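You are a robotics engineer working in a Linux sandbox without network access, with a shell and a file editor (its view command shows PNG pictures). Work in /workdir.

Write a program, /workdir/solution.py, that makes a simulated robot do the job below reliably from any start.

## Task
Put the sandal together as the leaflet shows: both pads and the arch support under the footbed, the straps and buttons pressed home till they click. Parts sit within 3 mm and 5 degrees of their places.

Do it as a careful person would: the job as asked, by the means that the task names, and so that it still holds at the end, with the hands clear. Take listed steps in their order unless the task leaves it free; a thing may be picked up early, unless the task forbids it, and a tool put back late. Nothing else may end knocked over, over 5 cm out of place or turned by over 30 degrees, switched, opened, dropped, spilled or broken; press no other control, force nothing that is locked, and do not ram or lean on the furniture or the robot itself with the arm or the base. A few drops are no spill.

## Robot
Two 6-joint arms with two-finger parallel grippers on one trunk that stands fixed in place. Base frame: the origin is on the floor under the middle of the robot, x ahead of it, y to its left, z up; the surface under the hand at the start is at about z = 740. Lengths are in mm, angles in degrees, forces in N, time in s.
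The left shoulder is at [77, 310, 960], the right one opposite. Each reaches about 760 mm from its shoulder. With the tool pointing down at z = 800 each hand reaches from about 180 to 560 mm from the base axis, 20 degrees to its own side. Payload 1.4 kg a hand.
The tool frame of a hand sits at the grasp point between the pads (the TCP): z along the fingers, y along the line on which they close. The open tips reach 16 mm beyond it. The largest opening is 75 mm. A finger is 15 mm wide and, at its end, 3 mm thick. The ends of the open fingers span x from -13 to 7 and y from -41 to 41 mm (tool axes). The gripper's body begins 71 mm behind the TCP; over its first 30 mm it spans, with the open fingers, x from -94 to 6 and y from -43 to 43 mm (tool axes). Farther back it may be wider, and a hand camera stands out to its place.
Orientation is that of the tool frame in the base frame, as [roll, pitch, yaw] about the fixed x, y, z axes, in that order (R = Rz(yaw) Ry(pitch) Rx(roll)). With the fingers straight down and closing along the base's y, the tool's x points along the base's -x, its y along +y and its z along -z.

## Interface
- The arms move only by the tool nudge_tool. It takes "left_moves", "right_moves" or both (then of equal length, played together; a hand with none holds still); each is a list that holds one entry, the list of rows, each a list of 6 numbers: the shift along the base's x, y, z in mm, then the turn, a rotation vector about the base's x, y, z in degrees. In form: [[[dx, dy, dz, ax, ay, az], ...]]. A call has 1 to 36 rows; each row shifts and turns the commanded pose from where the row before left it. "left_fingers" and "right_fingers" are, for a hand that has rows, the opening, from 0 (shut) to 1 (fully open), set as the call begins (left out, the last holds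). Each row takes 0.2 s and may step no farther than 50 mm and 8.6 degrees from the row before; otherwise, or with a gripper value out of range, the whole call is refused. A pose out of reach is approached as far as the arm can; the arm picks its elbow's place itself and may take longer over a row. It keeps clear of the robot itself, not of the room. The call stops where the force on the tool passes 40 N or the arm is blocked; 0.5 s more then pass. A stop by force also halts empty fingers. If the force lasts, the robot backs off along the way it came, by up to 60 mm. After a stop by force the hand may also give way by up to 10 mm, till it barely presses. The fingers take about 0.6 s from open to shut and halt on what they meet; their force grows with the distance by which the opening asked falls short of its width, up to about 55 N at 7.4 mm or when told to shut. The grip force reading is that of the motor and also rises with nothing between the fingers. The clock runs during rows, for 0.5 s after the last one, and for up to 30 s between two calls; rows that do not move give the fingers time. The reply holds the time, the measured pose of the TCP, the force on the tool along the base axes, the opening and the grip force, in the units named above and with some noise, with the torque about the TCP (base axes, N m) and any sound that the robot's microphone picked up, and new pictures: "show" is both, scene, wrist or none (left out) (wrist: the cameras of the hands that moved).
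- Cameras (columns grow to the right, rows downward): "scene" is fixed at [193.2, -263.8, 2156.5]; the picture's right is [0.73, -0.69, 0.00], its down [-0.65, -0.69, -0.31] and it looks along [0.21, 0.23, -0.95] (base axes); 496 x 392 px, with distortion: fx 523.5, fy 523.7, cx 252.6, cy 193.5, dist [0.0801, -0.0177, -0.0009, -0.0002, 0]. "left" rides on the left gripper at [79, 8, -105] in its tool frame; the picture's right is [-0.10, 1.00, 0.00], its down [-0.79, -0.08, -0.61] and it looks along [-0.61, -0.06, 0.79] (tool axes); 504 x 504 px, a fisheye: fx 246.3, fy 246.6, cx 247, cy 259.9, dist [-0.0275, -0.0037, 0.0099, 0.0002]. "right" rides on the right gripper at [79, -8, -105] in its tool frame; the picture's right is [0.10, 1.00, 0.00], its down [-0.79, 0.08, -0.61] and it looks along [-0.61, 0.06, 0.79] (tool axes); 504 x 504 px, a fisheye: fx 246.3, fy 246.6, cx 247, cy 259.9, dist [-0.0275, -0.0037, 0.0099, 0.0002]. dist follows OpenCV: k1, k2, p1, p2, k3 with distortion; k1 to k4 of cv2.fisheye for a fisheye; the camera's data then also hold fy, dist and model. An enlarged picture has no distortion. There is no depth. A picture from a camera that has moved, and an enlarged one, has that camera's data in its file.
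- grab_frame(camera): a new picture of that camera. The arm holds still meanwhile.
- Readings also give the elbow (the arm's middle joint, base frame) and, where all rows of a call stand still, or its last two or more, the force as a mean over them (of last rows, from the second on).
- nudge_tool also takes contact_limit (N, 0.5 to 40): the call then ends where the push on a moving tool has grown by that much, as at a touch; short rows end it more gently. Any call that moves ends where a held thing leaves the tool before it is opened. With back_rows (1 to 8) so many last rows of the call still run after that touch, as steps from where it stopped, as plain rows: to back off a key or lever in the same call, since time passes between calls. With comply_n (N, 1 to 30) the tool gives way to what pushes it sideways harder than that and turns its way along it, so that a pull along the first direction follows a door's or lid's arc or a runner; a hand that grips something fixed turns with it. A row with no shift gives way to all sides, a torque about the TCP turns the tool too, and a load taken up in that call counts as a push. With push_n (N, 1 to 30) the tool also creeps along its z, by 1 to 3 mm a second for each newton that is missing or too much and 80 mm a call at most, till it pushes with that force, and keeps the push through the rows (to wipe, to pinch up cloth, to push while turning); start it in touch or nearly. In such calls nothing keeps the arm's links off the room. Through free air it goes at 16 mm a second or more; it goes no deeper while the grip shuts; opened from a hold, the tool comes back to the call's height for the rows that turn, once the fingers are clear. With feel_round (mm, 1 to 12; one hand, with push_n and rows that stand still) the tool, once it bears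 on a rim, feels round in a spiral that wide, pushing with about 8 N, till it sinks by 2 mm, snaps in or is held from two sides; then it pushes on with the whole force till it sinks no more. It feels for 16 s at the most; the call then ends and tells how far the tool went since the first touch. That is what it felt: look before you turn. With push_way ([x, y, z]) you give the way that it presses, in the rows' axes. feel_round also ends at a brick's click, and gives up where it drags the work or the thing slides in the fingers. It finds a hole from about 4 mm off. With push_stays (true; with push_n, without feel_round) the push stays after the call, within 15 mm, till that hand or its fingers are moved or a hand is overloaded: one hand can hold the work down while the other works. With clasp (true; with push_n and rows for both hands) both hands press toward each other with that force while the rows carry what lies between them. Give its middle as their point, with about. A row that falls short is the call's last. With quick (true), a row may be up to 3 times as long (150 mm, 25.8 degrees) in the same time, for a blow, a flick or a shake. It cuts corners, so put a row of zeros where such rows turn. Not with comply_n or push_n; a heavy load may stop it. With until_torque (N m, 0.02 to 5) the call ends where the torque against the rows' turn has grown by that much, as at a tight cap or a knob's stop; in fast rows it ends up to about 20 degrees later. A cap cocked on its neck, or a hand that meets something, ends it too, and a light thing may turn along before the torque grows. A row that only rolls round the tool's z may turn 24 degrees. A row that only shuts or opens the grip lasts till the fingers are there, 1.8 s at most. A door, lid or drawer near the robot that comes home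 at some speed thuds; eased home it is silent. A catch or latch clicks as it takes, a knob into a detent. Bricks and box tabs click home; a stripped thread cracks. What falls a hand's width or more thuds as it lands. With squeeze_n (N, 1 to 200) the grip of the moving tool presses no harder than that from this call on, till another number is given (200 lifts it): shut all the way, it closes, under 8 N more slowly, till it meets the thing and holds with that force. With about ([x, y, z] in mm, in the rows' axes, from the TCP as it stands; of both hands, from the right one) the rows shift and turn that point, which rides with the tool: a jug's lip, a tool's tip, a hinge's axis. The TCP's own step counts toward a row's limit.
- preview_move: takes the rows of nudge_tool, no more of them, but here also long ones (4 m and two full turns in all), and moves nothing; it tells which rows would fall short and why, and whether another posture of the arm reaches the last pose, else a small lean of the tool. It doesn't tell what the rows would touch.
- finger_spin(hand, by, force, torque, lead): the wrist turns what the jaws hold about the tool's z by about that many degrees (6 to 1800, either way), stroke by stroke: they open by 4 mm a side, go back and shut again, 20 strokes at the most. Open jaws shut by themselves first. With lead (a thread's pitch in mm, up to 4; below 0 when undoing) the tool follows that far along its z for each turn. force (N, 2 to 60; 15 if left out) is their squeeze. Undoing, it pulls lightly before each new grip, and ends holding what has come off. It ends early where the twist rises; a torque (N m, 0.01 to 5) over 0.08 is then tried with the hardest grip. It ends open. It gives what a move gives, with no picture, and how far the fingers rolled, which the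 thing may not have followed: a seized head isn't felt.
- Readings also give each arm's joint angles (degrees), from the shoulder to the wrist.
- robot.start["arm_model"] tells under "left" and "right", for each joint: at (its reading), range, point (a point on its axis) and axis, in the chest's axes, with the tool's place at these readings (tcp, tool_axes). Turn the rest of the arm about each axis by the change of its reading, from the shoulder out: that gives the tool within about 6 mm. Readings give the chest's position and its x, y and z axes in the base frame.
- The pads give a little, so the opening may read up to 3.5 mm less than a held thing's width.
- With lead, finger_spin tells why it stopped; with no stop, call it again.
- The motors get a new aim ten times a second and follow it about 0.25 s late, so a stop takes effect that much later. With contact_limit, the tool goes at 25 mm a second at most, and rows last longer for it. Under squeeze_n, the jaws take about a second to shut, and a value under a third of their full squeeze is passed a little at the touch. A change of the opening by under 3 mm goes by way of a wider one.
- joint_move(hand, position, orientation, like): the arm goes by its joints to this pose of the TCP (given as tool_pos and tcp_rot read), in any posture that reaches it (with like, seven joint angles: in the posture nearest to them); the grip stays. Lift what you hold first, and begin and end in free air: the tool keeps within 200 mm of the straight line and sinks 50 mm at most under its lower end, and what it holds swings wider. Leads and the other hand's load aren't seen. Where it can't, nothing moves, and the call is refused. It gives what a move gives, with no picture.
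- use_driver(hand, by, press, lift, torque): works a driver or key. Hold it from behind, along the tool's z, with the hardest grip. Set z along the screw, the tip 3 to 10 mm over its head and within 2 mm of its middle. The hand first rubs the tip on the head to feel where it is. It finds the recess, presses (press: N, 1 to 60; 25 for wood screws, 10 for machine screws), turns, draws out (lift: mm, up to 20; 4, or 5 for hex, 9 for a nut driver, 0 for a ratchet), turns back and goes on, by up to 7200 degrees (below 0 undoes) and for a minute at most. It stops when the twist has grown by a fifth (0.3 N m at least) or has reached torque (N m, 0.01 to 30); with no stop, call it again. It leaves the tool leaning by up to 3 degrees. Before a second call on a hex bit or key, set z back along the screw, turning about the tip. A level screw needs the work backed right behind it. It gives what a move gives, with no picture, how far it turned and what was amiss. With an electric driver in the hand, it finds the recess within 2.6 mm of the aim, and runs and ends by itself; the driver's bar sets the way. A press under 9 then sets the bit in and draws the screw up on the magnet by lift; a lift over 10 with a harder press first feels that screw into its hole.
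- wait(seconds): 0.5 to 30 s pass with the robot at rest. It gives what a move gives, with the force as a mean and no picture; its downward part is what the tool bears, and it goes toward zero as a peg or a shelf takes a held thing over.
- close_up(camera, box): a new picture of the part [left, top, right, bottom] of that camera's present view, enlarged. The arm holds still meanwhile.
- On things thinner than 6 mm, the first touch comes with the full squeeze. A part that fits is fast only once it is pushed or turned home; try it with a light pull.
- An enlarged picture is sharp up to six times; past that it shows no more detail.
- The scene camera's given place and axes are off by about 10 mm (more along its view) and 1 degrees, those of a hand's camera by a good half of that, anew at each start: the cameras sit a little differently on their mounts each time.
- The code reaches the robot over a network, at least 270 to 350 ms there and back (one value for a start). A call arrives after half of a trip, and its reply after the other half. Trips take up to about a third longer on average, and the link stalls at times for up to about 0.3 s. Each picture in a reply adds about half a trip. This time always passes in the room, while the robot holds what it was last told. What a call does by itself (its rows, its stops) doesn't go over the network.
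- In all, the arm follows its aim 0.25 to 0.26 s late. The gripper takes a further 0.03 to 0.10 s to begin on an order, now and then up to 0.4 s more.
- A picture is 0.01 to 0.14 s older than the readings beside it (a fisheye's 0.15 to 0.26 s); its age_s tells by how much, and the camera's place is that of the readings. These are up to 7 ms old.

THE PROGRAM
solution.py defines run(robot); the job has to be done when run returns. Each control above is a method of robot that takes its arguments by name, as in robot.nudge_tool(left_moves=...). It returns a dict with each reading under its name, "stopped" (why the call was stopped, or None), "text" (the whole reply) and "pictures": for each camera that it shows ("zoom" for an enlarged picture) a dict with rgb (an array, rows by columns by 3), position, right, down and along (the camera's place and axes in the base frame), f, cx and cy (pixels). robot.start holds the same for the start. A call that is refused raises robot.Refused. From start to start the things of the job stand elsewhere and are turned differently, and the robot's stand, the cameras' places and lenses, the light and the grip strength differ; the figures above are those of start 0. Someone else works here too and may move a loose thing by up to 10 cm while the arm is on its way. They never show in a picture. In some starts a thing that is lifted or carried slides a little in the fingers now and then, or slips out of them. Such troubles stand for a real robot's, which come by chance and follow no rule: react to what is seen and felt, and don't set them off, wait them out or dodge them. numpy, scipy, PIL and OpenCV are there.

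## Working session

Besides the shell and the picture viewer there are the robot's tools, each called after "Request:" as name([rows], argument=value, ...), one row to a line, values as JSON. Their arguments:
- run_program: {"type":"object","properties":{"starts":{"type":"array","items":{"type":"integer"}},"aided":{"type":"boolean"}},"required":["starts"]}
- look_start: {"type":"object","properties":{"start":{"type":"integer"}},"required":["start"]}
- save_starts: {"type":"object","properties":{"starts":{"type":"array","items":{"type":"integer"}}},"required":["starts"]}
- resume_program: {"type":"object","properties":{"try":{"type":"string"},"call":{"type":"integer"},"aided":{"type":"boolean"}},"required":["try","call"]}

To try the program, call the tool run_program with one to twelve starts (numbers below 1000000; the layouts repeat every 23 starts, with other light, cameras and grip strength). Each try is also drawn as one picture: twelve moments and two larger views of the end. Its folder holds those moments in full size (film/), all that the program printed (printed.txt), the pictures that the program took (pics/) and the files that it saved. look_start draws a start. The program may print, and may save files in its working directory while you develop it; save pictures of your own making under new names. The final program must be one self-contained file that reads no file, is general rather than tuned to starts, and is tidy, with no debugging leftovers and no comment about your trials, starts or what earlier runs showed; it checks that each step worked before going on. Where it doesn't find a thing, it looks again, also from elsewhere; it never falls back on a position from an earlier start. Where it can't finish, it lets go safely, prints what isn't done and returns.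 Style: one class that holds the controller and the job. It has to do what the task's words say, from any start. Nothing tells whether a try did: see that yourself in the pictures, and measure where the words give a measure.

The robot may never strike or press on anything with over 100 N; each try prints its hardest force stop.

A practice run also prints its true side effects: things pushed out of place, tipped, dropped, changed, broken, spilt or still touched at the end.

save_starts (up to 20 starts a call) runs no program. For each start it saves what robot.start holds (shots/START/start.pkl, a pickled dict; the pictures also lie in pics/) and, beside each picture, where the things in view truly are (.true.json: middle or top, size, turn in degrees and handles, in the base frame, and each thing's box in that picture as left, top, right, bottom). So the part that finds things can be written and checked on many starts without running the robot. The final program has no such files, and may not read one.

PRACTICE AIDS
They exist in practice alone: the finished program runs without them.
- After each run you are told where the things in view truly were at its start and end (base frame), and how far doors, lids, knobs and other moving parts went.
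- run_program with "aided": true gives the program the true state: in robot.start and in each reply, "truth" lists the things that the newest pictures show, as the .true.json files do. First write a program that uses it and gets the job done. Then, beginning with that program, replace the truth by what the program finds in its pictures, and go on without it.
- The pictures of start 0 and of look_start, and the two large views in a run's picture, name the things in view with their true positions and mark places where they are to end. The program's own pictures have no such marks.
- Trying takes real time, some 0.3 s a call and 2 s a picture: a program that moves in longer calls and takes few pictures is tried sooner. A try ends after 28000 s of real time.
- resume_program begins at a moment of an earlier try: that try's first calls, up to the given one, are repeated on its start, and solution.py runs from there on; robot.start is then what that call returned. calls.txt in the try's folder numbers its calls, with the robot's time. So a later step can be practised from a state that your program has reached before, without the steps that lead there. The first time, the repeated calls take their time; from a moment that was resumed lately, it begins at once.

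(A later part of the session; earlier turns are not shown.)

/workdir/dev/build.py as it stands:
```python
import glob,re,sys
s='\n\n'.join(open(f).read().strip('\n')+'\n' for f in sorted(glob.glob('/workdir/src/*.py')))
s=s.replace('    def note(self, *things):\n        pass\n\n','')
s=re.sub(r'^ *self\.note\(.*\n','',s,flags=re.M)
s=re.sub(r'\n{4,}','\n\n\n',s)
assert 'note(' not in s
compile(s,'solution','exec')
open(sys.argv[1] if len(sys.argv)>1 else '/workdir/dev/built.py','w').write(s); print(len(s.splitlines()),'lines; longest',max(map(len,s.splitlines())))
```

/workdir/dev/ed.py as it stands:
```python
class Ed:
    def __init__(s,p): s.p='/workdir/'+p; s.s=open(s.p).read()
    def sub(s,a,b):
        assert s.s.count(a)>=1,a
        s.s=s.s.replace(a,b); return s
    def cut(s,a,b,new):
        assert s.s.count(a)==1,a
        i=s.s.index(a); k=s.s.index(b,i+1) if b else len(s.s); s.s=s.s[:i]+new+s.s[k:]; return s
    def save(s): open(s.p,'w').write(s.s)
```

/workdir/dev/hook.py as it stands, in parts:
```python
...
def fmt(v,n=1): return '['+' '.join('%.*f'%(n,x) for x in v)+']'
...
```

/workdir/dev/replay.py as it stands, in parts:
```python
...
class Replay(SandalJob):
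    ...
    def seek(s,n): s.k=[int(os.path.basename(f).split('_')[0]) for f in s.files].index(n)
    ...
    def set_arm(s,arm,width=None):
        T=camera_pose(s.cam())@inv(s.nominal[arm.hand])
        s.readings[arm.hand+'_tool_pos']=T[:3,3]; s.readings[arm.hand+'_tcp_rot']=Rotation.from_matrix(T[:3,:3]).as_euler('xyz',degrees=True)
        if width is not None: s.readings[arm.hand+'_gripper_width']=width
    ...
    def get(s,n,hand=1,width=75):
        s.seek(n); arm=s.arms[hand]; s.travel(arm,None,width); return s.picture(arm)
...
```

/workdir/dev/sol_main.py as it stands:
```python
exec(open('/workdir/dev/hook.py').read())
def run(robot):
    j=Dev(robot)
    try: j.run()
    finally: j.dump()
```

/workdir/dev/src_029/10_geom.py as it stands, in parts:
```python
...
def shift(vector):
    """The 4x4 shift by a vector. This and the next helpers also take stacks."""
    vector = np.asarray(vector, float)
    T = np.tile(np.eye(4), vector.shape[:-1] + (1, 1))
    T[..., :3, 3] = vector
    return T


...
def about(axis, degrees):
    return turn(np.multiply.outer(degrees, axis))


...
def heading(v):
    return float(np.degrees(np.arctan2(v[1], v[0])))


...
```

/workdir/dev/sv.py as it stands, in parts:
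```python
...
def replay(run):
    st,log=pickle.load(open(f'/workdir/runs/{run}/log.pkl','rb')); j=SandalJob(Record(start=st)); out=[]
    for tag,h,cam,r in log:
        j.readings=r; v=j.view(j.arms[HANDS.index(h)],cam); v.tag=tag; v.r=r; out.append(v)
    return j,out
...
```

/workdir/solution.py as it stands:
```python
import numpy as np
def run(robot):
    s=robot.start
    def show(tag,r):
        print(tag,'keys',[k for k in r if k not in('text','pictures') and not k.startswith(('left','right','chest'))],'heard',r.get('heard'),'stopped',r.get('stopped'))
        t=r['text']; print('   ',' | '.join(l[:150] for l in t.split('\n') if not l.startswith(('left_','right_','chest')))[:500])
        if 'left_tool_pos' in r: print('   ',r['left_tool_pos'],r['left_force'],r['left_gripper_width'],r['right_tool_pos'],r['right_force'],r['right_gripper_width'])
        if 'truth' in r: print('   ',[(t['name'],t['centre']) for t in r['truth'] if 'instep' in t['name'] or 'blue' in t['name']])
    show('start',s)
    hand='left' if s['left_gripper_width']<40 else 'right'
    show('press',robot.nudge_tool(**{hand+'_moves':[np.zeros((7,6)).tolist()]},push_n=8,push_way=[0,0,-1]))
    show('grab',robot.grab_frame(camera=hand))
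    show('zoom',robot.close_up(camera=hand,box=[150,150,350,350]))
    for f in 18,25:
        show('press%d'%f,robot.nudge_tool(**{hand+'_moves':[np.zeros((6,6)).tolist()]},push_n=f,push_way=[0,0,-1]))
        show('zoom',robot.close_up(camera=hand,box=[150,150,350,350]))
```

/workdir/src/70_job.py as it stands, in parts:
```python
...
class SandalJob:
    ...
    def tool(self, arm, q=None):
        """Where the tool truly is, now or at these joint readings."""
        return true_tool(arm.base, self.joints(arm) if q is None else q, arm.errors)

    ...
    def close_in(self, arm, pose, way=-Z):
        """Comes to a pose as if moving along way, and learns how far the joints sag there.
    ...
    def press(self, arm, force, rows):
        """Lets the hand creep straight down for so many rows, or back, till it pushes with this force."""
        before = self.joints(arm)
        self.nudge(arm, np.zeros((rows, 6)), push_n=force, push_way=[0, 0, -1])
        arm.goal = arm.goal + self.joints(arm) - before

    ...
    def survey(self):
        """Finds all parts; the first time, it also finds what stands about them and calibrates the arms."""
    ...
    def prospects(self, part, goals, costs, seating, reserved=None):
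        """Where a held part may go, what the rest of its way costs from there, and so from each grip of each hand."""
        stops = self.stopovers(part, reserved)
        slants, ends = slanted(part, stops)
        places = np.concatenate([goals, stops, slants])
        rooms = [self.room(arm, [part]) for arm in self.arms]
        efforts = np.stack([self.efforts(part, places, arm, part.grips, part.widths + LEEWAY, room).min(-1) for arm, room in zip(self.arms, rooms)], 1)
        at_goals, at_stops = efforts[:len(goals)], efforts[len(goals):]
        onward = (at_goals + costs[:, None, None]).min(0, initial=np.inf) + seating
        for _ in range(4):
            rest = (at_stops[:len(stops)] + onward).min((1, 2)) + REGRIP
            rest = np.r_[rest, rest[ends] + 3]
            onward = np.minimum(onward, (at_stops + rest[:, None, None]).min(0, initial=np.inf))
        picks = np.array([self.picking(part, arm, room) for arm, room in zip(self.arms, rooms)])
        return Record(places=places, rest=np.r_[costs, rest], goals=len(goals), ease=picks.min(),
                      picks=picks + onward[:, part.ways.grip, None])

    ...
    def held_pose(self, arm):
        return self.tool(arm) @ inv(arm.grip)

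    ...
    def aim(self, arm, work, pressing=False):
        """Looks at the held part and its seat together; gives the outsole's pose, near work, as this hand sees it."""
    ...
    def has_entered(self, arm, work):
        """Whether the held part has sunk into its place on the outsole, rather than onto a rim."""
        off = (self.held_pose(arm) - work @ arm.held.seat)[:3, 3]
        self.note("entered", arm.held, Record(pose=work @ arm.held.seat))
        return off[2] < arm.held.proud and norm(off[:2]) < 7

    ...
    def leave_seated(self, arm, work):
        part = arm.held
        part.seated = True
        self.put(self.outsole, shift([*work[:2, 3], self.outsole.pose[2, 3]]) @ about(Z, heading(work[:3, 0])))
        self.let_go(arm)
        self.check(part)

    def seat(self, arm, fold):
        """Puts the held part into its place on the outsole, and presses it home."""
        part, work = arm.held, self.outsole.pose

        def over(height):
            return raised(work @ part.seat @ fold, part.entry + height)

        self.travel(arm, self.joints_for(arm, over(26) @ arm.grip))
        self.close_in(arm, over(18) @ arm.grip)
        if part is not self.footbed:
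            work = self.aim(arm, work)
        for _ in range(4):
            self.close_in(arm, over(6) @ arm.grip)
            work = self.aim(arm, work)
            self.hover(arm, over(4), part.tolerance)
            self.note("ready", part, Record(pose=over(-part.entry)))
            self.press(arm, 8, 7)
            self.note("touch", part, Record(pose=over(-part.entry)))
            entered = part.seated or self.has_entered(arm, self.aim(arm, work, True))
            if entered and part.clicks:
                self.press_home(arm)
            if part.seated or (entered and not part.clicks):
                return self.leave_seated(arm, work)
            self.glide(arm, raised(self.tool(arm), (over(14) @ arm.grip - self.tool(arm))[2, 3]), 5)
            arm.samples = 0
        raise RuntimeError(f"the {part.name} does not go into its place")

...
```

```bash
cd /workdir; cp dev/sol_main.py solution.py; cat runs/*/notes.txt | grep '^     #' | sed 's/^ *#[0-9]* *//' | cut -c1-140 | sed 's/[0-9.]\+/N/g' | sort | uniq -c | sort -rn | head -20; cat runs/030_start306/printed.txt; cat > dev/t_snap.py <<'EOF'
import glob,re,sys
for f in sorted(glob.glob('/workdir/runs/0[12-3]*/notes.txt')):
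    L=open(f).read().split('\n'); i=0
    while i<len(L):
        if ' pushed ' in L[i]:
            j=i; n=0; snap=('snap' in L[i-1])
            while j<len(L) and (' pushed ' in L[j] or L[j].startswith('     #')):
                n+=' pushed ' in L[j]; snap|='snap' in L[j]; j+=1
            if not snap:
                print(f.split('/')[3]); print('\n'.join('   '+l[:110] for l in L[i-1:j+7]))
            i=j
        else: i+=1
EOF
python dev/t_snap.py | head -150
```

```text
    136 snap
      4 stopped in row N (left hand): the force on the tool passed its limit at N N (the readings are from after the stop); the commanded pose is n
      2 stopped in row N (left hand): the held thing left the tool; the commanded pose is now the measured one 
      2 stopped in row N (left hand): it sank and bears again, or is held from two sides; the commanded pose is now the measured one 
      1 thud, thud, thud
      1 thud
      1 stopped in row N (right hand): the force on the tool passed its limit at N N (the readings are from after the stop); the commanded pose is 
      1 stopped in row N (left hand): the held thing left the tool; the commanded pose is now the measured one thud
      1 snap, pop
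      1 pop
Setback: the right arm cannot go there.
Setback: the instep strap does not go into its place.
The sandal is put together.
021_start166
   #372 bins seen [-0.2 -1.7 -4.3 1.0 0.6 0.4] F[4 1 13]
   #373 bins pushed [1.8 -2.6 -11.0 0.3 0.0 0.0] F[-1 -3 25]
   #375 bins grip [-0.2 -0.0 -0.2 -0.2 1.0 -0.0] share=0.88
   #375 bins aim [-0.4 -2.8 -0.9 0.6 1.6 -0.1] share=0.55
   #375 bins seen [2.9 -3.2 -7.3 -0.2 -1.1 -0.0] F[-1 -3 25]
   #376 bins pushed [3.2 -4.5 -16.2 -1.1 -0.9 0.0] F[1 -3 28]
   #378 bins grip [0.0 0.1 0.0 0.3 -0.2 -0.2] share=0.88
   #378 bins aim [-1.6 -3.5 -4.6 0.4 2.3 -0.1] share=0.54
   #378 bins seen [5.3 -4.3 -8.9 -0.2 -2.1 -0.0] F[1 -3 28]
021_start166
   #375 bins seen [2.9 -3.2 -7.3 -0.2 -1.1 -0.0] F[-1 -3 25]
   #376 bins pushed [3.2 -4.5 -16.2 -1.1 -0.9 0.0] F[1 -3 28]
   #378 bins grip [0.0 0.1 0.0 0.3 -0.2 -0.2] share=0.88
   #378 bins aim [-1.6 -3.5 -4.6 0.4 2.3 -0.1] share=0.54
   #378 bins seen [5.3 -4.3 -8.9 -0.2 -2.1 -0.0] F[1 -3 28]
   #383 bins grip [0.1 -0.0 0.2 0.0 -0.6 -0.3] share=0.88
   #383 bins aim [0.8 -1.6 2.7 0.2 0.3 -0.3] share=0.66
   #386 bins ready [-0.5 -0.2 10.6 0.1 -0.3 -0.1] F[-0 -0 2]
   #387 bins touch [-0.6 -0.4 -4.9 0.1 -0.3 -0.3] F[5 2 13]
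021_start166
   #389 bins seen [0.2 -1.6 -4.3 0.1 -0.4 0.0] F[5 2 13]
   #390 bins pushed [1.8 -3.4 -11.2 -0.2 -0.8 -0.3] F[-2 -3 25]
   #392 bins grip [-0.3 0.0 -0.2 -0.1 1.1 -0.1] share=0.86
   #392 bins aim [-0.7 -1.5 -0.4 0.4 1.0 -0.2] share=0.52
   #392 bins seen [3.5 -3.7 -7.8 -1.2 -2.3 -0.3] F[-2 -3 25]
   #393 bins pushed [3.4 -6.1 -16.7 -1.6 -1.9 -0.3] F[1 -1 29]
   #395 bins grip [0.1 0.0 -0.0 0.2 -0.3 -0.2] share=0.87
   #395 bins aim [-1.5 -2.9 -4.6 0.0 1.6 -0.2] share=0.63
   #395 bins seen [5.8 -4.7 -9.4 -1.1 -3.1 -0.2] F[1 -1 29]
021_start166
   #392 bins seen [3.5 -3.7 -7.8 -1.2 -2.3 -0.3] F[-2 -3 25]
   #393 bins pushed [3.4 -6.1 -16.7 -1.6 -1.9 -0.3] F[1 -1 29]
   #395 bins grip [0.1 0.0 -0.0 0.2 -0.3 -0.2] share=0.87
   #395 bins aim [-1.5 -2.9 -4.6 0.0 1.6 -0.2] share=0.63
   #395 bins seen [5.8 -4.7 -9.4 -1.1 -3.1 -0.2] F[1 -1 29]
   #400 bins grip [-0.1 -0.1 0.1 -0.3 0.2 0.2] share=0.88
   #400 bins aim [0.1 -1.7 3.4 0.1 0.3 -0.2] share=0.60
   #401 bins ready [0.2 0.9 11.2 0.3 0.4 -0.1] F[-0 -1 2]
   #402 bins touch [0.2 0.2 -5.7 0.2 0.3 -0.3] F[4 2 14]
021_start166
   #404 bins seen [-0.4 -0.7 -4.4 0.7 0.2 0.0] F[4 2 14]
   #405 bins pushed [2.2 -3.6 -12.1 0.1 0.1 -0.5] F[-0 -3 25]
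   #407 bins grip [-0.2 0.0 -0.3 -0.0 1.1 -0.1] share=0.86
   #407 bins aim [-1.1 -1.8 -0.8 0.1 0.9 -0.1] share=0.61
   #407 bins seen [3.7 -3.8 -7.6 -0.6 -1.3 -0.4] F[-0 -3 25]
   #408 bins pushed [4.0 -6.2 -17.5 -1.2 -0.9 -0.6] F[-1 -2 27]
   #410 bins grip [0.1 -0.0 -0.0 0.0 -0.3 -0.0] share=0.88
   #410 bins aim [-2.1 -2.9 -5.1 -0.2 1.5 -0.2] share=0.67
   #410 bins seen [6.2 -5.0 -9.0 -0.6 -1.9 -0.5] F[-1 -2 27]
021_start166
   #407 bins seen [3.7 -3.8 -7.6 -0.6 -1.3 -0.4] F[-0 -3 25]
   #408 bins pushed [4.0 -6.2 -17.5 -1.2 -0.9 -0.6] F[-1 -2 27]
   #410 bins grip [0.1 -0.0 -0.0 0.0 -0.3 -0.0] share=0.88
   #410 bins aim [-2.1 -2.9 -5.1 -0.2 1.5 -0.2] share=0.67
   #410 bins seen [6.2 -5.0 -9.0 -0.6 -1.9 -0.5] F[-1 -2 27]
   #415 bins grip [0.0 -0.1 0.1 -0.3 -0.1 0.1] share=0.88
   #415 bins aim [-0.3 -1.7 3.0 0.1 0.2 -0.1] share=0.63
   #418 bins ready [0.1 0.2 10.6 -0.2 0.0 -0.2] F[-0 -1 3]
   #419 bins touch [0.1 -0.9 -5.0 -0.3 -0.2 -0.4] F[3 1 11]
021_start166
   #421 bins seen [-0.5 -1.8 -4.3 0.2 0.5 -0.3] F[3 1 11]
   #422 bins pushed [2.4 -3.6 -11.3 -0.5 -0.4 -0.8] F[-0 -3 24]
   #424 bins grip [1.4 -0.2 -1.4 -0.3 -1.2 -0.0] share=0.84
   #424 bins aim [-1.1 -1.6 -0.6 0.2 0.9 -0.2] share=0.54
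   #424 bins seen [4.1 -4.5 -6.6 -0.0 0.0 -0.7] F[-0 -3 24]
   #425 bins pushed [5.1 -6.9 -15.9 -0.6 0.3 -0.8] F[1 -3 28]
   #427 bins grip [0.0 0.0 0.0 0.3 -0.3 -0.2] share=0.89
   #427 bins aim [-2.0 -2.8 -4.3 -0.0 1.6 -0.1] share=0.66
   #427 bins seen [6.7 -5.8 -8.6 -0.0 -1.1 -0.7] F[1 -3 28]
021_start166
   #424 bins seen [4.1 -4.5 -6.6 -0.0 0.0 -0.7] F[-0 -3 24]
   #425 bins pushed [5.1 -6.9 -15.9 -0.6 0.3 -0.8] F[1 -3 28]
   #427 bins grip [0.0 0.0 0.0 0.3 -0.3 -0.2] share=0.89
   #427 bins aim [-2.0 -2.8 -4.3 -0.0 1.6 -0.1] share=0.66
   #427 bins seen [6.7 -5.8 -8.6 -0.0 -1.1 -0.7] F[1 -3 28]
   #432 bins grip [0.0 -0.1 -0.1 -0.4 -0.0 -0.2] share=0.88
   #432 bins aim [0.0 -1.9 3.3 0.2 0.5 -0.2] share=0.63
   #434 bins ready [0.3 -0.7 11.5 0.0 -0.1 -0.1] F[-4 -3 1]
   #435 bins touch [0.7 -0.9 -5.1 -0.2 -0.4 -0.3] F[4 1 13]
021_start166
   #437 bins seen [-0.1 -2.0 -4.9 0.6 0.5 -0.1] F[4 1 13]
   #438 bins pushed [3.3 -4.4 -11.4 -0.1 -0.2 -0.5] F[-1 0 24]
   #440 bins grip [-0.3 -0.0 -0.3 -0.2 1.6 -0.3] share=0.84
   #440 bins aim [-0.5 -1.8 -0.1 0.3 1.1 -0.2] share=0.58
   #440 bins seen [4.1 -4.7 -7.8 -1.5 -1.9 -0.1] F[-1 0 24]
   #441 bins pushed [4.6 -7.3 -17.0 -1.9 -1.5 -0.1] F[1 -2 29]
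   #443 bins grip [-0.0 0.1 0.1 0.3 -0.2 -0.6] share=0.89
   #443 bins aim [-2.2 -2.9 -4.7 -0.2 1.5 -0.2] share=0.69
   #443 bins seen [6.8 -6.2 -9.1 -1.2 -2.7 0.4] F[1 -2 29]
021_start166
   #440 bins seen [4.1 -4.7 -7.8 -1.5 -1.9 -0.1] F[-1 0 24]
   #441 bins pushed [4.6 -7.3 -17.0 -1.9 -1.5 -0.1] F[1 -2 29]
   #443 bins grip [-0.0 0.1 0.1 0.3 -0.2 -0.6] share=0.89
   #443 bins aim [-2.2 -2.9 -4.7 -0.2 1.5 -0.2] share=0.69
   #443 bins seen [6.8 -6.2 -9.1 -1.2 -2.7 0.4] F[1 -2 29]
   #446 bins place  place=31 goals=0 cost=0.00
   #450 bins grip [0.3 -0.2 -0.3 -0.4 -0.5 -0.1] share=0.89
   #452 bins down [0.4 -0.2 1.0 0.2 -0.4 0.4] F[1 0 11]
   #488 foot find  score=0.27 at=[373. -34. 754.]
024_start219
   #440 bmid touch [1.4 0.2 -3.2 0.3 0.1 -0.5] F[-1 -2 12]
   #441 bmid pushed [-1.4 0.5 -6.2 0.7 0.1 -0.1] F[-6 -5 20]
   #442 bmid pushed [2.1 1.2 -7.3 1.0 -0.7 -0.4] F[-7 -6 24]
   #443 bmid pushed [5.5 1.2 -13.3 1.2 -1.3 -0.7] F[-7 -8 27]
   #448 bmid grip [-1.6 -0.9 -0.7 -3.2 5.1 2.6] share=0.87
   #448 bmid aim [-5.2 -1.1 -1.7 0.8 0.5 0.7] share=0.57
   #450 bmid ready [-0.2 -0.1 9.2 -0.0 0.0 0.2] F[0 0 3]
   #451 bmid touch [2.2 0.6 5.8 0.8 -0.5 -0.6] F[-3 -4 9]
   #456 bmid grip [-0.6 -0.3 0.3 -0.9 3.3 0.7] share=0.86
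   #456 bmid aim [-6.5 -2.1 -3.6 1.3 0.1 0.2] share=0.44
   #458 bmid ready [0.2 0.5 8.7 0.1 0.0 0.3] F[-1 -3 8]
```

```bash
cd /workdir; python dev/t_snap.py | grep -v '^   ' | uniq -c; grep -n -A32 '^#440 bmid touch' runs/024_start219/notes.txt | cut -c1-110; cat runs/024_start219/printed.txt; for r in runs/02[4-9]_* runs/031_*; do echo -n "$(basename $r): "; grep -B1 'snap' $r/notes.txt | grep -v snap | grep -v '^--' | awk '{printf "%s/%s ", $2,$3}'; echo; done
```

```text
     10 021_start166
      1 024_start219
184:#440 bmid touch [1.4 0.2 -3.2 0.3 0.1 -0.5] F[-1 -2 12]
185-#441 bmid pushed [-1.4 0.5 -6.2 0.7 0.1 -0.1] F[-6 -5 20]
186-#442 bmid pushed [2.1 1.2 -7.3 1.0 -0.7 -0.4] F[-7 -6 24]
187-#443 bmid pushed [5.5 1.2 -13.3 1.2 -1.3 -0.7] F[-7 -8 27]
188-#448 bmid grip [-1.6 -0.9 -0.7 -3.2 5.1 2.6] share=0.87
189-#448 bmid aim [-5.2 -1.1 -1.7 0.8 0.5 0.7] share=0.57
190-#450 bmid ready [-0.2 -0.1 9.2 -0.0 0.0 0.2] F[0 0 3]
191-#451 bmid touch [2.2 0.6 5.8 0.8 -0.5 -0.6] F[-3 -4 9]
192-#456 bmid grip [-0.6 -0.3 0.3 -0.9 3.3 0.7] share=0.86
193-#456 bmid aim [-6.5 -2.1 -3.6 1.3 0.1 0.2] share=0.44
194-#458 bmid ready [0.2 0.5 8.7 0.1 0.0 0.3] F[-1 -3 8]
195-#459 bmid touch [2.4 1.5 8.4 0.6 -0.5 -0.1] F[-2 -3 10]
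196-#464 bmid grip [-0.9 -0.0 0.2 -0.2 4.9 0.0] share=0.91
197-#464 bmid aim [-6.0 -2.5 -3.5 0.6 0.6 0.2] share=0.59
198-#466 bmid ready [0.9 0.2 10.7 0.4 -0.2 0.0] F[-1 -2 6]
199-#467 bmid touch [6.4 2.0 8.9 1.1 -1.5 -0.8] F[-3 -3 11]
200-#470 bmid place  place=0 goals=0 cost=3.80
201-#473 bmid place  place=0 goals=0 cost=3.80
202-     #474  pop
203-#475 bmid place  place=0 goals=0 cost=3.80
204-#478 bmid grip [6.3 -0.6 -4.5 -1.5 -25.4 2.3] share=0.93
205-#480 bmid down [3.2 3.0 5.8 0.6 -1.0 -0.5] F[-1 -1 7]
206-#516 outs find  score=0.34 at=[ 457. -102.  742.]
207-#516 inst find  score=0.60 at=[ 453. -110.  749.]
208-#516 bmid find  score=0.56 at=[379.  45. 746.]
209-#516 bins find  score=0.57 at=[ 510. -328.  746.]
210-#516 outs survey 
211-#516 outs work [457 -102 742] cost=8.36 stay=8.36
212-#520 outs locate d[-0.8 -0.6 -8.2 -1.1 -0.3 0.3] tilt 1 share=0.60
213-#520 toe  check  off=1.40 share=0.98 work=0.61
214-#520 toe  check  off=2.18 share=0.95 work=0.54
215-#520 midd check  off=1.79 share=0.21 work=0.78
216-#520 midd check  off=4.02 share=0.26 work=0.76
Setback: the outsole is not where it was seen.
Setback: the outsole is not where it was seen.
Setback: the outsole is not where it was seen.
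Setback: the button of the middle strap does not go into its place.
Setback: the right hand does not get where it should.
Setback: the instep strap has come loose.
Setback: the middle strap does not sit in its place.
Setback: the outsole is not where it was seen.
Not done: instep strap, button of the middle strap, button of the instep strap
024_start208: 
024_start209: 
024_start211: 
024_start216: toe/ready midd/ready inst/ready bmid/ready bins/ready 
024_start217: 
024_start219: toe/ready midd/ready inst/ready bmid/ready midd/ready 
024_start227: toe/ready midd/ready inst/ready 
024_start229: 
025_start229: 
026_start229: 
027_start219: 
028_start230: 
028_start231: toe/entered midd/ready 
028_start232: 
028_start234: 
028_start239: toe/ready midd/ready inst/ready bmid/ready bins/ready 
028_start240: toe/entered midd/entered inst/entered 
028_start242: toe/entered midd/ready inst/ready bmid/ready bins/ready 
028_start250: toe/entered midd/ready inst/ready 
029_start253: toe/ready midd/ready inst/ready bmid/ready bins/ready 
029_start254: toe/entered midd/ready inst/ready bmid/ready bins/ready 
029_start255: toe/ready midd/ready inst/entered bmid/ready bins/ready 
029_start257: toe/entered midd/ready inst/ready bmid/ready bins/ready 
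029_start259: toe/ready midd/ready inst/ready bmid/ready bins/ready 
029_start263: toe/ready midd/ready inst/entered bmid/ready bins/ready 
029_start271: toe/entered midd/ready inst/ready bmid/ready bins/ready 
029_start273: toe/ready midd/ready inst/ready bmid/ready bins/ready 
031_start303: toe/entered midd/ready inst/ready bmid/ready bins/ready 
031_start306: toe/entered midd/ready inst/ready bmid/ready bins/ready 
031_start308: toe/ready midd/ready inst/ready bmid/ready bins/ready 
031_start309: toe/ready midd/ready inst/entered bmid/ready bins/ready 
031_start310: toe/ready midd/ready inst/ready bmid/pushed bins/ready 
031_start311: toe/ready midd/entered inst/ready bmid/ready bins/ready 
031_start312: toe/ready midd/ready inst/ready bmid/ready bins/ready 
031_start313: toe/ready midd/ready inst/ready bmid/ready bins/ready grep: runs/027_start219/notes.txt: No such file or directory
```

```bash
cd /workdir; cat dev/replay.py; cat dev/t_k.py; python dev/t_k.py 030_start306 900 1010; grep -n "def fit_large" -A14 src/50_vision.py; grep -n "def fit_nearby" -A12 src/50_vision.py;  grep -n "def fit_closely" -A25 src/50_vision.py; sed -n 276,296p src/70_job.py
```

```text
# offline replay of the pictures of a run without a log
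exec(open('/workdir/dev/hook.py').read())
class Replay(SandalJob):
    def __init__(s,run):
        d=glob.glob(f'/workdir/runs/{run}')[0]; n=d.split('start')[-1]
        logs=glob.glob(f'/workdir/runs/*start{n}/log.pkl')
        st=pickle.load(open(logs[0],'rb'))[0] if logs else pickle.load(open(f'/workdir/shots/{n}/start.pkl','rb'))
        super().__init__(Record(start=st,Refused=KeyError,grab_frame=s.next_pic,close_up=s.next_pic))
        s.readings=dict(st); s.nominal={a.hand:inv(s.read_tool(a))@camera_pose(st['pictures'][a.hand]) for a in s.arms}
        s.files=[f for f in sorted(glob.glob(d+'/pics/*.png'),key=lambda f:int(os.path.basename(f).split('_')[0])) if not os.path.basename(f).startswith('000_')]
        s.k=0
    def seek(s,n): s.k=[int(os.path.basename(f).split('_')[0]) for f in s.files].index(n)
    def cam(s):
        c={k:(np.array(v) if isinstance(v,list) else v) for k,v in json.load(open(s.files[s.k][:-3]+'json')).items()}; c['rgb']=cv2.imread(s.files[s.k])[:,:,::-1].copy(); return c
    def set_arm(s,arm,width=None):
        T=camera_pose(s.cam())@inv(s.nominal[arm.hand])
        s.readings[arm.hand+'_tool_pos']=T[:3,3]; s.readings[arm.hand+'_tcp_rot']=Rotation.from_matrix(T[:3,:3]).as_euler('xyz',degrees=True)
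        if width is not None: s.readings[arm.hand+'_gripper_width']=width
    def travel(s,arm,goal,opening=None):
        for o in s.arms:
            if o is not arm:
                T=o.base@chain(s.lookout(o,0))[6]; s.readings[o.hand+'_tool_pos']=T[:3,3]; s.readings[o.hand+'_tcp_rot']=Rotation.from_matrix(T[:3,:3]).as_euler('xyz',degrees=True)
        s.set_arm(arm,opening)
    def next_pic(s,camera,box=None):
        c=s.cam(); s.k+=1; return {'pictures':{camera:c,'zoom':c}}
    def get(s,n,hand=1,width=75):
        s.seek(n); arm=s.arms[hand]; s.travel(arm,None,width); return s.picture(arm)
    def note(s,kind,part,f=None):
        if kind=='find': print(part.name,'%.2f'%f.score,f.at)
# t_k.py run t0 t1 : calls and picture names of an unlogged run between two times
import glob,os,sys
d='/workdir/runs/'+sys.argv[1]
calls=[l.split() for l in open(d+'/calls.txt')]
fs=iter([f for f in sorted(glob.glob(d+'/pics/*.png'),key=lambda f:int(os.path.basename(f).split('_')[0])) if not os.path.basename(f).startswith('000')])
o=[]
for c in calls:
    f=os.path.basename(next(fs))[:-4] if c[3] in('grab_frame','close_up') else None
    if float(sys.argv[2])<=float(c[1])<=float(sys.argv[3]): o.append(f'{c[0]}@{float(c[1]):.0f}'+(f'[{f}]' if f else ''))
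print(' '.join(o))
374@905 375@906 376@909 377@909[424_right] 378@910[425_zoom] 379@915 380@916 381@916[428_right] 382@917[429_zoom] 383@920 384@921 385@924 386@924[433_right] 387@924[434_zoom] 388@930 389@932 390@934 391@935 392@937 393@939 394@939[441_right] 395@940[442_zoom] 396@944 397@946 398@947 399@949 400@950[448_right] 401@950[449_zoom] 402@955 403@957 404@959 405@961 406@964 407@965 408@965[456_right] 409@966[457_zoom] 410@970 411@972 412@974 413@974[461_right] 414@975[462_zoom] 415@980 416@982 417@984 418@986 419@989 420@990 421@999 422@1000 423@1001[472_zoom] 424@1002 425@1005 426@1007 427@1008
169:def fit_large(shape, T, views):
170-    """Fits a large shape that lies nearly level and whose pose is nearly known."""
171-    starts = [(T, 3), (T, 8)] + [(start, 4) for distance in (4, 9) for start in jogged(T, distance)[1:]]
172-    return best_of((fit(shape, start, views, [r for r in (8, 6, 4, 3, 2, 1.5, 1, 0.7) if r <= reach], (6, 6, 3, 1, 1, 3), 400)
173-                    for start, reach in starts), 0.75)
174-
175-
176-def fit_nearby(part, view):
177-    """Fits a part whose pose is nearly known to a single view."""
178-    if part.radius > 30:
179-        return fit_large(part.shape, part.pose, [view])
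180-    starts = jogged(shift(centring(part, part.pose, view)) @ part.pose, 3.5)
181-    return best_of((fit(part.shape, T, [view], (3, 2, 2, 1.5, 1, 0.7), (4, 4, 2, 1.5, 1.5, 3), 140) for T in starts), 0.85)
182-
183-
176:def fit_nearby(part, view):
177-    """Fits a part whose pose is nearly known to a single view."""
178-    if part.radius > 30:
179-        return fit_large(part.shape, part.pose, [view])
180-    starts = jogged(shift(centring(part, part.pose, view)) @ part.pose, 3.5)
181-    return best_of((fit(part.shape, T, [view], (3, 2, 2, 1.5, 1, 0.7), (4, 4, 2, 1.5, 1.5, 3), 140) for T in starts), 0.85)
182-
183-
184-def surroundings(part, T):
185-    """Points round a part, for framing a picture of it."""
186-    points = part.skin[:200]
187-    return apply(T, points + 7 * unit(points - part.middle))
188-
139:def fit_closely(part, T, views, flat):
140-    """Fits a loose part to enlarged views. On flat ground it takes more to believe that it lies tilted.
141-
142-    A round part is tried in all its tilts, and the one that explains the most edge is taken, a button's hole included.
143-    """
144-    T, middle, small, is_round = righted(part, T), apply(T, part.middle), part.radius < 40, len(part.folds) > 2
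145-    drift = np.array([centring(part, T, view) for view in views]) if small else 0.0
146-    if is_round:
147-        tilts = [0, 180] + [30] * 6 + [90] * 6 + [140] * 6 * (not part.reversible)
148-        starts = shift(middle) @ about(Z, np.arange(len(tilts)) * 60.0) @ about(Y, np.array(tilts, float)) @ shift(-part.middle)
149-    else:
150-        level = levelled(part, T)
151-        length = level[:3, np.ptp(part.skin, axis=0).argmax()]
152-        starts = [level, T, *shift(middle) @ about(length, np.array([-25.0, 25, -50, 50, 90])) @ shift(-middle) @ level]
153-    reaches = (3, 2, 2, 1.5, 1, 0.7) if part.radius < 30 else (8, 6, 4, 3, 2, 1.5, 1, 0.7)
154-
155-    def best_from(poses, spread):
156-        fits = (fit(part.shape, pose, views, reaches, spread, 500 if is_round else 140, 3, drift) for pose in poses)
157-        found = max(fits, key=lambda found: found.merit) if is_round else best_of(fits, 0.95 if small else 0.8)
158-        if is_round and not part.reversible:
159-            others = [fit(part.shape, flipped(part, found.pose) @ shift(Z * up), views, reaches[-3:], spread, 500, 3, found.drift) for up in (0, 3)]
160-            found = max([found] + others, key=lambda found: found.merit)
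161-        found.pose = righted(part, found.pose)
162-        return found
163-
164-    free = best_from(starts, (8, 20))
            clouds += [apply(to_camera, middle + ball(ARM_RADIUS)) for middle in arm_balls(frames)[:10 if arm is view.arm else 12]]
            if arm is not view.arm:
                clouds += [apply(to_camera @ frames[6], piece) for piece in hand_pieces(self.width(arm))]
        clouds += [apply(inv(view.arm.mount), piece) for piece in hand_pieces(view.width)[:2]]
        mask = cv2.dilate(np.uint8(cv2.blur(view.rgb.max(2), (5, 5)) < 7), np.ones((13, 13)))
        for cloud in clouds:
            cloud = cloud[unit(cloud)[:, 2] > 0.2]
            if len(cloud) > 2:
                cv2.fillConvexPoly(mask, cv2.convexHull(np.int32(np.round(project(view.cam, cloud)))), 1)
        return cv2.dilate(mask, np.ones((5, 5)))

    def picture(self, arm):
        return self.view(arm, self.robot.grab_frame(camera=arm.hand)["pictures"][arm.hand])

    def close_up(self, arm, points):
        """An enlarged picture round points that are given in the camera's axes."""
        pixels = np.clip(project(arm.lens, points), 0, 503)
        half = np.clip(np.ptp(pixels, axis=0).max() / 2 + 6, 42, 125)
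        middle = np.clip((pixels.min(0) + pixels.max(0)) / 2, half, 503 - half)
        frame_box = [int(v) for v in (*(middle - half), *(middle + half))]
        return self.view(arm, self.robot.close_up(camera=arm.hand, box=frame_box)["pictures"]["zoom"])
```

```bash
cd /workdir; cat > /tmp/t.py <<'EOF'
exec(open('/workdir/dev/replay.py').read())
j=Replay('030_start306'); j.survey()
hand=1; arm=j.arms[1]
for p in j.steps[:6]: p.seated=True
part=j.steps[6]
v=j.get(428,1,20.7); T=j.tool(arm)
best=None
for k,g in enumerate(part.grips):
    if part.seating[k]<np.inf:
        for f in part.folds:
            P=T@inv(f@g); 
            if best is None or P[2,2]>best[0]+1e-9: best=(P[2,2],f@g)
arm.held=part; arm.grip=best[1]; arm.span=20.7
j.note=lambda kind,part,f=None: print('   ',kind,'%.2f'%getattr(f,'share',0),fmt(gap(f.pose,np.eye(4))))
opts=[]
for a in 0,180:
    P=j.held_pose(arm); W=shift([*P[:2,3],749])@about(Z,heading(P[:3,0])+a)@inv(part.seat)@shift((0,0,0)); W[2,3]=741.5
    j.put(j.outsole,W); j.seek(428); j.set_arm(arm,20.7)
    try: opts.append(j.aim(arm,W))
    except RuntimeError as e: print(e)
W=opts[0] if len(opts)==1 else None
for n in 428,433,441,448,456,461:
    j.seek(n); j.set_arm(arm,20.7); print(n)
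    try:
        W=j.aim(arm,W,n in(433,448,461)); print('  off',fmt((j.held_pose(arm)-W@part.seat)[:3,3]))
    except RuntimeError as e: print(e)
EOF
python /tmp/t.py
```

```text
outsole 0.37 [ 548. -167.  742.]
footbed 0.55 [469. 130. 750.]
middle strap 0.47 [ 376. -198.  753.]
instep strap 0.65 [ 339. -401.  749.]
toe strap 0.53 [ 367. -599.  744.]
arch support 0.56 [364. 238. 757.]
ball pad 0.61 [436. 363. 743.]
heel pad 0.61 [331. 343. 742.]
button of the middle strap 0.40 [ 547. -518.  743.]
button of the instep strap 0.36 [ 553. -612.  746.]
    grip 0.83 [0.4 0.1 0.9 0.1 1.1 -0.2]
    aim 0.75 [427.4 -84.1 742.0 0.2 0.3 0.1]
    grip 0.83 [-0.1 0.0 0.1 -0.0 0.0 -0.1]
    aim 0.11 [413.8 -90.9 743.5 -0.1 -0.2 -179.5]
the outsole is not where it was seen
428
    grip 0.83 [0.0 -0.0 -0.0 0.0 0.0 0.0]
    aim 0.75 [427.3 -84.1 742.0 0.2 0.3 0.1]
  off [-3.0 -0.6 12.4]
433
    aim 0.72 [428.5 -86.4 741.7 0.1 0.3 -0.1]
  off [0.3 -0.2 -0.4]
441
    grip 0.82 [0.0 -0.0 -0.3 -0.3 0.5 0.0]
    aim 0.67 [425.1 -83.0 754.8 0.6 1.3 0.0]
  off [0.2 0.1 -1.0]
448
    aim 0.70 [423.4 -83.9 747.2 0.8 1.8 -0.1]
  off [0.3 0.2 -1.4]
456
    grip 0.85 [-0.1 0.2 -0.3 1.5 0.8 0.0]
    aim 0.60 [427.9 -84.3 769.9 0.6 0.4 -0.0]
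  off [-0.0 -0.3 -0.6]
461
    aim 0.63 [426.8 -85.5 761.7 0.8 0.8 -0.4]
  off [0.2 -0.0 -1.0]
```

```bash
cd /workdir; python - <<'EOF'
import sys; sys.path.insert(0,'dev')
from ed import Ed
Ed('src/70_job.py').sub('''        """Puts the held part into its place on the outsole, and presses it home."""
''','''        """Puts the held part into its place on the outsole, and presses it home.

        Where no click is heard, the part is lifted for another try; if the outsole comes up with it, it is fast all the same.
        """
''').sub('''        for _ in range(4):
            self.close_in(arm, over(6) @ arm.grip)
            work = self.aim(arm, work)
''','''        for count in range(4):
            self.close_in(arm, over(6) @ arm.grip)
            work = self.aim(arm, work)
            if count and self.has_entered(arm, work):
                part.seated = True
                self.press(arm, 6, 10)
                return self.leave_seated(arm, work)
''').save()
EOF
cp dev/sol_main.py solution.py; python dev/build.py
```

```text
1958 lines; longest 152
```

Request:
run_program(starts=[314,315,316,317,318,319,320,321], aided=true)

```text
start 314: the program ran to its end; ended at 1195 s after 523 calls; force stops 0; side effects: none; picture: runs/033_start314/film.png
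truly, at the start (base frame, mm): sandal outsole middle [554.0, -29.0, 749.0], turned -98.0 degrees; heel pad middle [552.0, 375.0, 756.0], turned 15.0 degrees; ball pad middle [575.0, 202.0, 756.0], turned 76.0 degrees; arch support middle [552.0, 266.0, 756.0], turned -161.0 degrees; footbed middle [386.0, -51.0, 749.0], turned -94.0 degrees; instep strap middle [293.0, -232.0, 787.0], turned -89.0 degrees; middle strap middle [408.0, -253.0, 785.0], turned 77.0 degrees; toe strap middle [343.0, -380.0, 775.0], turned 86.0 degrees; strap button middle [497.0, -398.0, 755.0], turned -124.0 degrees; strap button middle [589.0, -370.0, 746.0], turned 71.0 degrees; footbed board middle [458.0, 308.0, 744.0], turned -96.0 degrees; strap board middle [425.0, -349.0, 750.0], turned -89.0 degrees
truly, at the end (base frame, mm): sandal outsole middle [495.0, -58.0, 749.0], turned -75.0 degrees; heel pad middle [472.0, 29.0, 753.0], turned -47.0 degrees; ball pad middle [509.0, -113.0, 753.0], turned 25.0 degrees; arch support middle [483.0, -44.0, 753.0], turned 105.0 degrees; footbed middle [495.0, -59.0, 761.0], turned -75.0 degrees; instep strap middle [487.0, -55.0, 792.0], turned -76.0 degrees; middle strap middle [504.0, -96.0, 785.0], turned 104.0 degrees; toe strap middle [518.0, -138.0, 776.0], turned 105.0 degrees; strap button middle [487.0, -55.0, 836.0], turned 70.0 degrees; strap button middle [504.0, -96.0, 822.0], turned -108.0 degrees; strap board middle [425.0, -349.0, 750.0], turned -89.0 degrees; footbed board middle [458.0, 308.0, 744.0], turned -96.0 degrees
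Setback: the ball pad does not go into its place.
The sandal is put together.

start 315: the program ran to its end; ended at 1266 s after 526 calls; force stops 0; side effects: none; picture: runs/033_start315/film.png
truly, at the start (base frame, mm): sandal outsole middle [672.0, -148.0, 749.0], turned -81.0 degrees; heel pad middle [373.0, 65.0, 747.0], turned -83.0 degrees; ball pad middle [406.0, -89.0, 747.0], turned 0.0 degrees; arch support middle [487.0, 0.0, 747.0], turned 176.0 degrees; footbed middle [584.0, 240.0, 758.0], turned -60.0 degrees; instep strap middle [457.0, -600.0, 783.0], turned 88.0 degrees; middle strap middle [551.0, -481.0, 785.0], turned 103.0 degrees; toe strap middle [503.0, -191.0, 766.0], turned 41.0 degrees; strap button middle [518.0, -419.0, 755.0], turned -9.0 degrees; strap button middle [433.0, -461.0, 755.0], turned -19.0 degrees; strap board middle [543.0, -457.0, 750.0], turned -94.0 degrees; footbed board middle [538.0, 158.0, 744.0], turned -90.0 degrees
truly, at the end (base frame, mm): sandal outsole middle [431.0, -136.0, 749.0], turned -91.0 degrees; footbed middle [431.0, -136.0, 761.0], turned -91.0 degrees; instep strap middle [424.0, -132.0, 792.0], turned 89.0 degrees; middle strap middle [430.0, -176.0, 785.0], turned 90.0 degrees; toe strap middle [432.0, -220.0, 776.0], turned 90.0 degrees; strap button middle [424.0, -132.0, 836.0], turned -101.0 degrees; strap button middle [430.0, -176.0, 822.0], turned -67.0 degrees; footbed board middle [538.0, 158.0, 744.0], turned -90.0 degrees; strap board middle [543.0, -457.0, 750.0], turned -94.0 degrees
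Setback: no hand can take the footbed to its place.
The sandal is put together.

start 316: the program ran to its end; ended at 916 s after 386 calls; force stops 0; side effects: none; picture: runs/033_start316/film.png
truly, at the start (base frame, mm): sandal outsole middle [551.0, -47.0, 749.0], turned 40.0 degrees; heel pad middle [437.0, 356.0, 756.0], turned -11.0 degrees; ball pad middle [367.0, 330.0, 756.0], turned 42.0 degrees; arch support middle [622.0, 150.0, 753.0], turned 49.0 degrees; footbed middle [531.0, 258.0, 758.0], turned -92.0 degrees; instep strap middle [434.0, -475.0, 792.0], turned 89.0 degrees; middle strap middle [654.0, -264.0, 780.0], turned -139.0 degrees; toe strap middle [509.0, -295.0, 775.0], turned -45.0 degrees; strap button middle [329.0, -407.0, 746.0], turned -87.0 degrees; strap button middle [326.0, -142.0, 746.0], turned -48.0 degrees; footbed board middle [477.0, 262.0, 744.0], turned -94.0 degrees; strap board middle [515.0, -357.0, 750.0], turned -80.0 degrees
truly, at the end (base frame, mm): sandal outsole middle [436.0, -59.0, 749.0], turned -45.0 degrees; footbed middle [436.0, -59.0, 761.0], turned -45.0 degrees; instep strap middle [428.0, -62.0, 792.0], turned 135.0 degrees; middle strap middle [464.0, -88.0, 785.0], turned -45.0 degrees; toe strap middle [497.0, -117.0, 776.0], turned -45.0 degrees; strap button middle [464.0, -88.0, 822.0], turned 16.0 degrees; strap button middle [428.0, -62.0, 836.0], turned -91.0 degrees; footbed board middle [477.0, 262.0, 744.0], turned -94.0 degrees; strap board middle [515.0, -357.0, 750.0], turned -80.0 degrees
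The sandal is put together.

start 317: the program ran to its end; ended at 2419 s after 1001 calls; force stops 1, the hardest at 40 N; side effects: none; picture: runs/033_start317/film.png
truly, at the start (base frame, mm): sandal outsole middle [585.0, 0.0, 749.0], turned -89.0 degrees; heel pad middle [386.0, 519.0, 747.0], turned -80.0 degrees; ball pad middle [409.0, 162.0, 756.0], turned -22.0 degrees; arch support middle [502.0, 414.0, 756.0], turned -29.0 degrees; footbed middle [620.0, 291.0, 758.0], turned 86.0 degrees; instep strap middle [635.0, -292.0, 758.0], turned 175.0 degrees; middle strap middle [477.0, -180.0, 780.0], turned 164.0 degrees; toe strap middle [439.0, -450.0, 771.0], turned -108.0 degrees; strap button middle [417.0, -69.0, 746.0], turned 2.0 degrees; strap button middle [340.0, -242.0, 751.0], turned 69.0 degrees; footbed board middle [482.0, 297.0, 744.0], turned -89.0 degrees; strap board middle [482.0, -309.0, 750.0], turned -95.0 degrees
truly, at the end (base frame, mm): sandal outsole middle [438.0, 47.0, 749.0], turned -152.0 degrees; footbed middle [437.0, 47.0, 761.0], turned -152.0 degrees; instep strap middle [438.0, 56.0, 792.0], turned 28.0 degrees; middle strap middle [402.0, 29.0, 785.0], turned 28.0 degrees; toe strap middle [365.0, 6.0, 776.0], turned -152.0 degrees; strap button middle [438.0, 56.0, 836.0], turned -147.0 degrees; strap button middle [402.0, 29.0, 822.0], turned 170.0 degrees; footbed board middle [475.0, 299.0, 744.0], turned -88.0 degrees; strap board middle [487.0, -311.0, 750.0], turned -95.0 degrees
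Setback: the outsole is not where it was seen.
Setback: the outsole is not where it was seen.
Setback: the outsole is not where it was seen.
Setback: the heel pad is not where it was seen.
Setback: the outsole is not where it was seen.
Setback: the instep strap is not where it was seen.
Setback: the button of the middle strap has slipped out of the right hand.
The sandal is put together.

start 318: the program ran to its end; ended at 1141 s after 483 calls; force stops 0; side effects: none; picture: runs/033_start318/film.png
truly, at the start (base frame, mm): sandal outsole middle [542.0, -245.0, 749.0], turned -98.0 degrees; heel pad middle [375.0, -101.0, 747.0], turned -42.0 degrees; ball pad middle [381.0, 175.0, 756.0], turned -75.0 degrees; arch support middle [336.0, 20.0, 756.0], turned -4.0 degrees; footbed middle [527.0, 74.0, 758.0], turned 62.0 degrees; instep strap middle [272.0, -410.0, 783.0], turned -178.0 degrees; middle strap middle [411.0, -449.0, 780.0], turned -156.0 degrees; toe strap middle [389.0, -227.0, 766.0], turned -59.0 degrees; strap button middle [280.0, -542.0, 746.0], turned 7.0 degrees; strap button middle [324.0, -687.0, 755.0], turned 145.0 degrees; footbed board middle [458.0, 113.0, 744.0], turned -100.0 degrees; strap board middle [451.0, -589.0, 750.0], turned -91.0 degrees
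truly, at the end (base frame, mm): sandal outsole middle [503.0, -206.0, 749.0], turned 105.0 degrees; footbed middle [502.0, -205.0, 764.0], turned 105.0 degrees; instep strap middle [272.0, -410.0, 783.0], turned -178.0 degrees; middle strap middle [411.0, -449.0, 780.0], turned -156.0 degrees; toe strap middle [389.0, -227.0, 766.0], turned -59.0 degrees; strap button middle [280.0, -542.0, 746.0], turned 7.0 degrees; strap button middle [324.0, -687.0, 755.0], turned 145.0 degrees; footbed board middle [458.0, 113.0, 744.0], turned -100.0 degrees; strap board middle [451.0, -589.0, 750.0], turned -91.0 degrees
Setback: the footbed does not sit in its place.
Setback: the outsole is not where it was seen.
Setback: the outsole is not where it was seen.
Setback: the outsole is not where it was seen.
Setback: the outsole is not where it was seen.
Setback: the outsole is not where it was seen.
Setback: the outsole is not where it was seen.
Setback: the outsole is not where it was seen.
Not done: footbed, toe strap, middle strap, instep strap, button of the middle strap, button of the instep strap

start 319: the program ran to its end; ended at 1394 s after 566 calls; force stops 0; side effects: none; picture: runs/033_start319/film.png
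truly, at the start (base frame, mm): sandal outsole middle [446.0, -59.0, 749.0], turned -78.0 degrees; heel pad middle [288.0, -27.0, 747.0], turned -165.0 degrees; ball pad middle [446.0, 306.0, 756.0], turned 116.0 degrees; arch support middle [474.0, 227.0, 751.0], turned 96.0 degrees; footbed middle [345.0, 303.0, 758.0], turned 93.0 degrees; instep strap middle [255.0, -410.0, 792.0], turned -36.0 degrees; middle strap middle [506.0, -272.0, 776.0], turned 166.0 degrees; toe strap middle [268.0, -236.0, 771.0], turned -39.0 degrees; strap button middle [485.0, -392.0, 751.0], turned 127.0 degrees; strap button middle [190.0, -383.0, 751.0], turned -17.0 degrees; strap board middle [338.0, -362.0, 750.0], turned -90.0 degrees; footbed board middle [320.0, 303.0, 744.0], turned -90.0 degrees; sandal leaflet middle [660.0, -33.0, 873.0], turned -87.0 degrees
truly, at the end (base frame, mm): sandal outsole middle [446.0, -60.0, 749.0], turned -78.0 degrees; footbed middle [447.0, -60.0, 761.0], turned -79.0 degrees; instep strap middle [438.0, -57.0, 792.0], turned -79.0 degrees; middle strap middle [454.0, -99.0, 785.0], turned 102.0 degrees; toe strap middle [465.0, -141.0, 776.0], turned -78.0 degrees; strap button middle [438.0, -57.0, 836.0], turned 99.0 degrees; strap button middle [454.0, -99.0, 822.0], turned 105.0 degrees; footbed board middle [320.0, 303.0, 744.0], turned -90.0 degrees; strap board middle [338.0, -362.0, 750.0], turned -90.0 degrees
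Setback: the fingers have missed the button of the instep strap.
Setback: the button of the instep strap has slipped out of the right hand.
The sandal is put together.

start 320: the program ran to its end; ended at 909 s after 370 calls; force stops 0; side effects: none; picture: runs/033_start320/film.png
truly, at the start (base frame, mm): sandal outsole middle [470.0, -118.0, 749.0], turned -91.0 degrees; heel pad middle [298.0, 406.0, 747.0], turned -112.0 degrees; ball pad middle [347.0, 277.0, 756.0], turned 106.0 degrees; arch support middle [255.0, 262.0, 756.0], turned 179.0 degrees; footbed middle [525.0, 169.0, 757.0], turned -105.0 degrees; instep strap middle [401.0, -422.0, 792.0], turned -164.0 degrees; middle strap middle [496.0, -564.0, 780.0], turned -112.0 degrees; toe strap middle [348.0, -530.0, 771.0], turned 179.0 degrees; strap button middle [224.0, -122.0, 746.0], turned -56.0 degrees; strap button middle [301.0, -517.0, 755.0], turned -36.0 degrees; footbed board middle [378.0, 198.0, 744.0], turned -93.0 degrees; strap board middle [363.0, -424.0, 750.0], turned -88.0 degrees
truly, at the end (base frame, mm): sandal outsole middle [333.0, -32.0, 749.0], turned -29.0 degrees; footbed middle [334.0, -33.0, 761.0], turned -29.0 degrees; instep strap middle [326.0, -37.0, 792.0], turned -29.0 degrees; middle strap middle [368.0, -52.0, 785.0], turned -29.0 degrees; toe strap middle [408.0, -71.0, 776.0], turned -29.0 degrees; strap button middle [368.0, -52.0, 822.0], turned -74.0 degrees; strap button middle [326.0, -37.0, 836.0], turned 8.0 degrees; footbed board middle [378.0, 198.0, 744.0], turned -93.0 degrees; strap board middle [363.0, -424.0, 750.0], turned -88.0 degrees
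The sandal is put together.

start 321: the program ran to its end; ended at 1076 s after 455 calls; force stops 0; side effects: none; picture: runs/033_start321/film.png
truly, at the start (base frame, mm): sandal outsole middle [540.0, -53.0, 749.0], turned -91.0 degrees; heel pad middle [350.0, -38.0, 747.0], turned -163.0 degrees; ball pad middle [336.0, 46.0, 747.0], turned 151.0 degrees; arch support middle [410.0, 182.0, 756.0], turned 102.0 degrees; footbed middle [580.0, 252.0, 758.0], turned 61.0 degrees; instep strap middle [344.0, -386.0, 792.0], turned 175.0 degrees; middle strap middle [453.0, -440.0, 785.0], turned -161.0 degrees; toe strap middle [364.0, -237.0, 771.0], turned 20.0 degrees; strap button middle [428.0, -533.0, 746.0], turned 174.0 degrees; strap button middle [586.0, -373.0, 751.0], turned 51.0 degrees; strap board middle [438.0, -362.0, 750.0], turned -90.0 degrees; footbed board middle [467.0, 266.0, 744.0], turned -99.0 degrees
truly, at the end (base frame, mm): sandal outsole middle [460.0, -57.0, 749.0], turned -75.0 degrees; footbed middle [460.0, -57.0, 761.0], turned -75.0 degrees; instep strap middle [452.0, -55.0, 792.0], turned -75.0 degrees; middle strap middle [469.0, -96.0, 785.0], turned -75.0 degrees; toe strap middle [483.0, -137.0, 776.0], turned -76.0 degrees; strap button middle [469.0, -96.0, 822.0], turned -141.0 degrees; strap button middle [452.0, -55.0, 836.0], turned -128.0 degrees; strap board middle [438.0, -362.0, 750.0], turned -90.0 degrees; footbed board middle [467.0, 266.0, 744.0], turned -99.0 degrees
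Setback: the heel pad is not where it was seen.
The sandal is put together.
```

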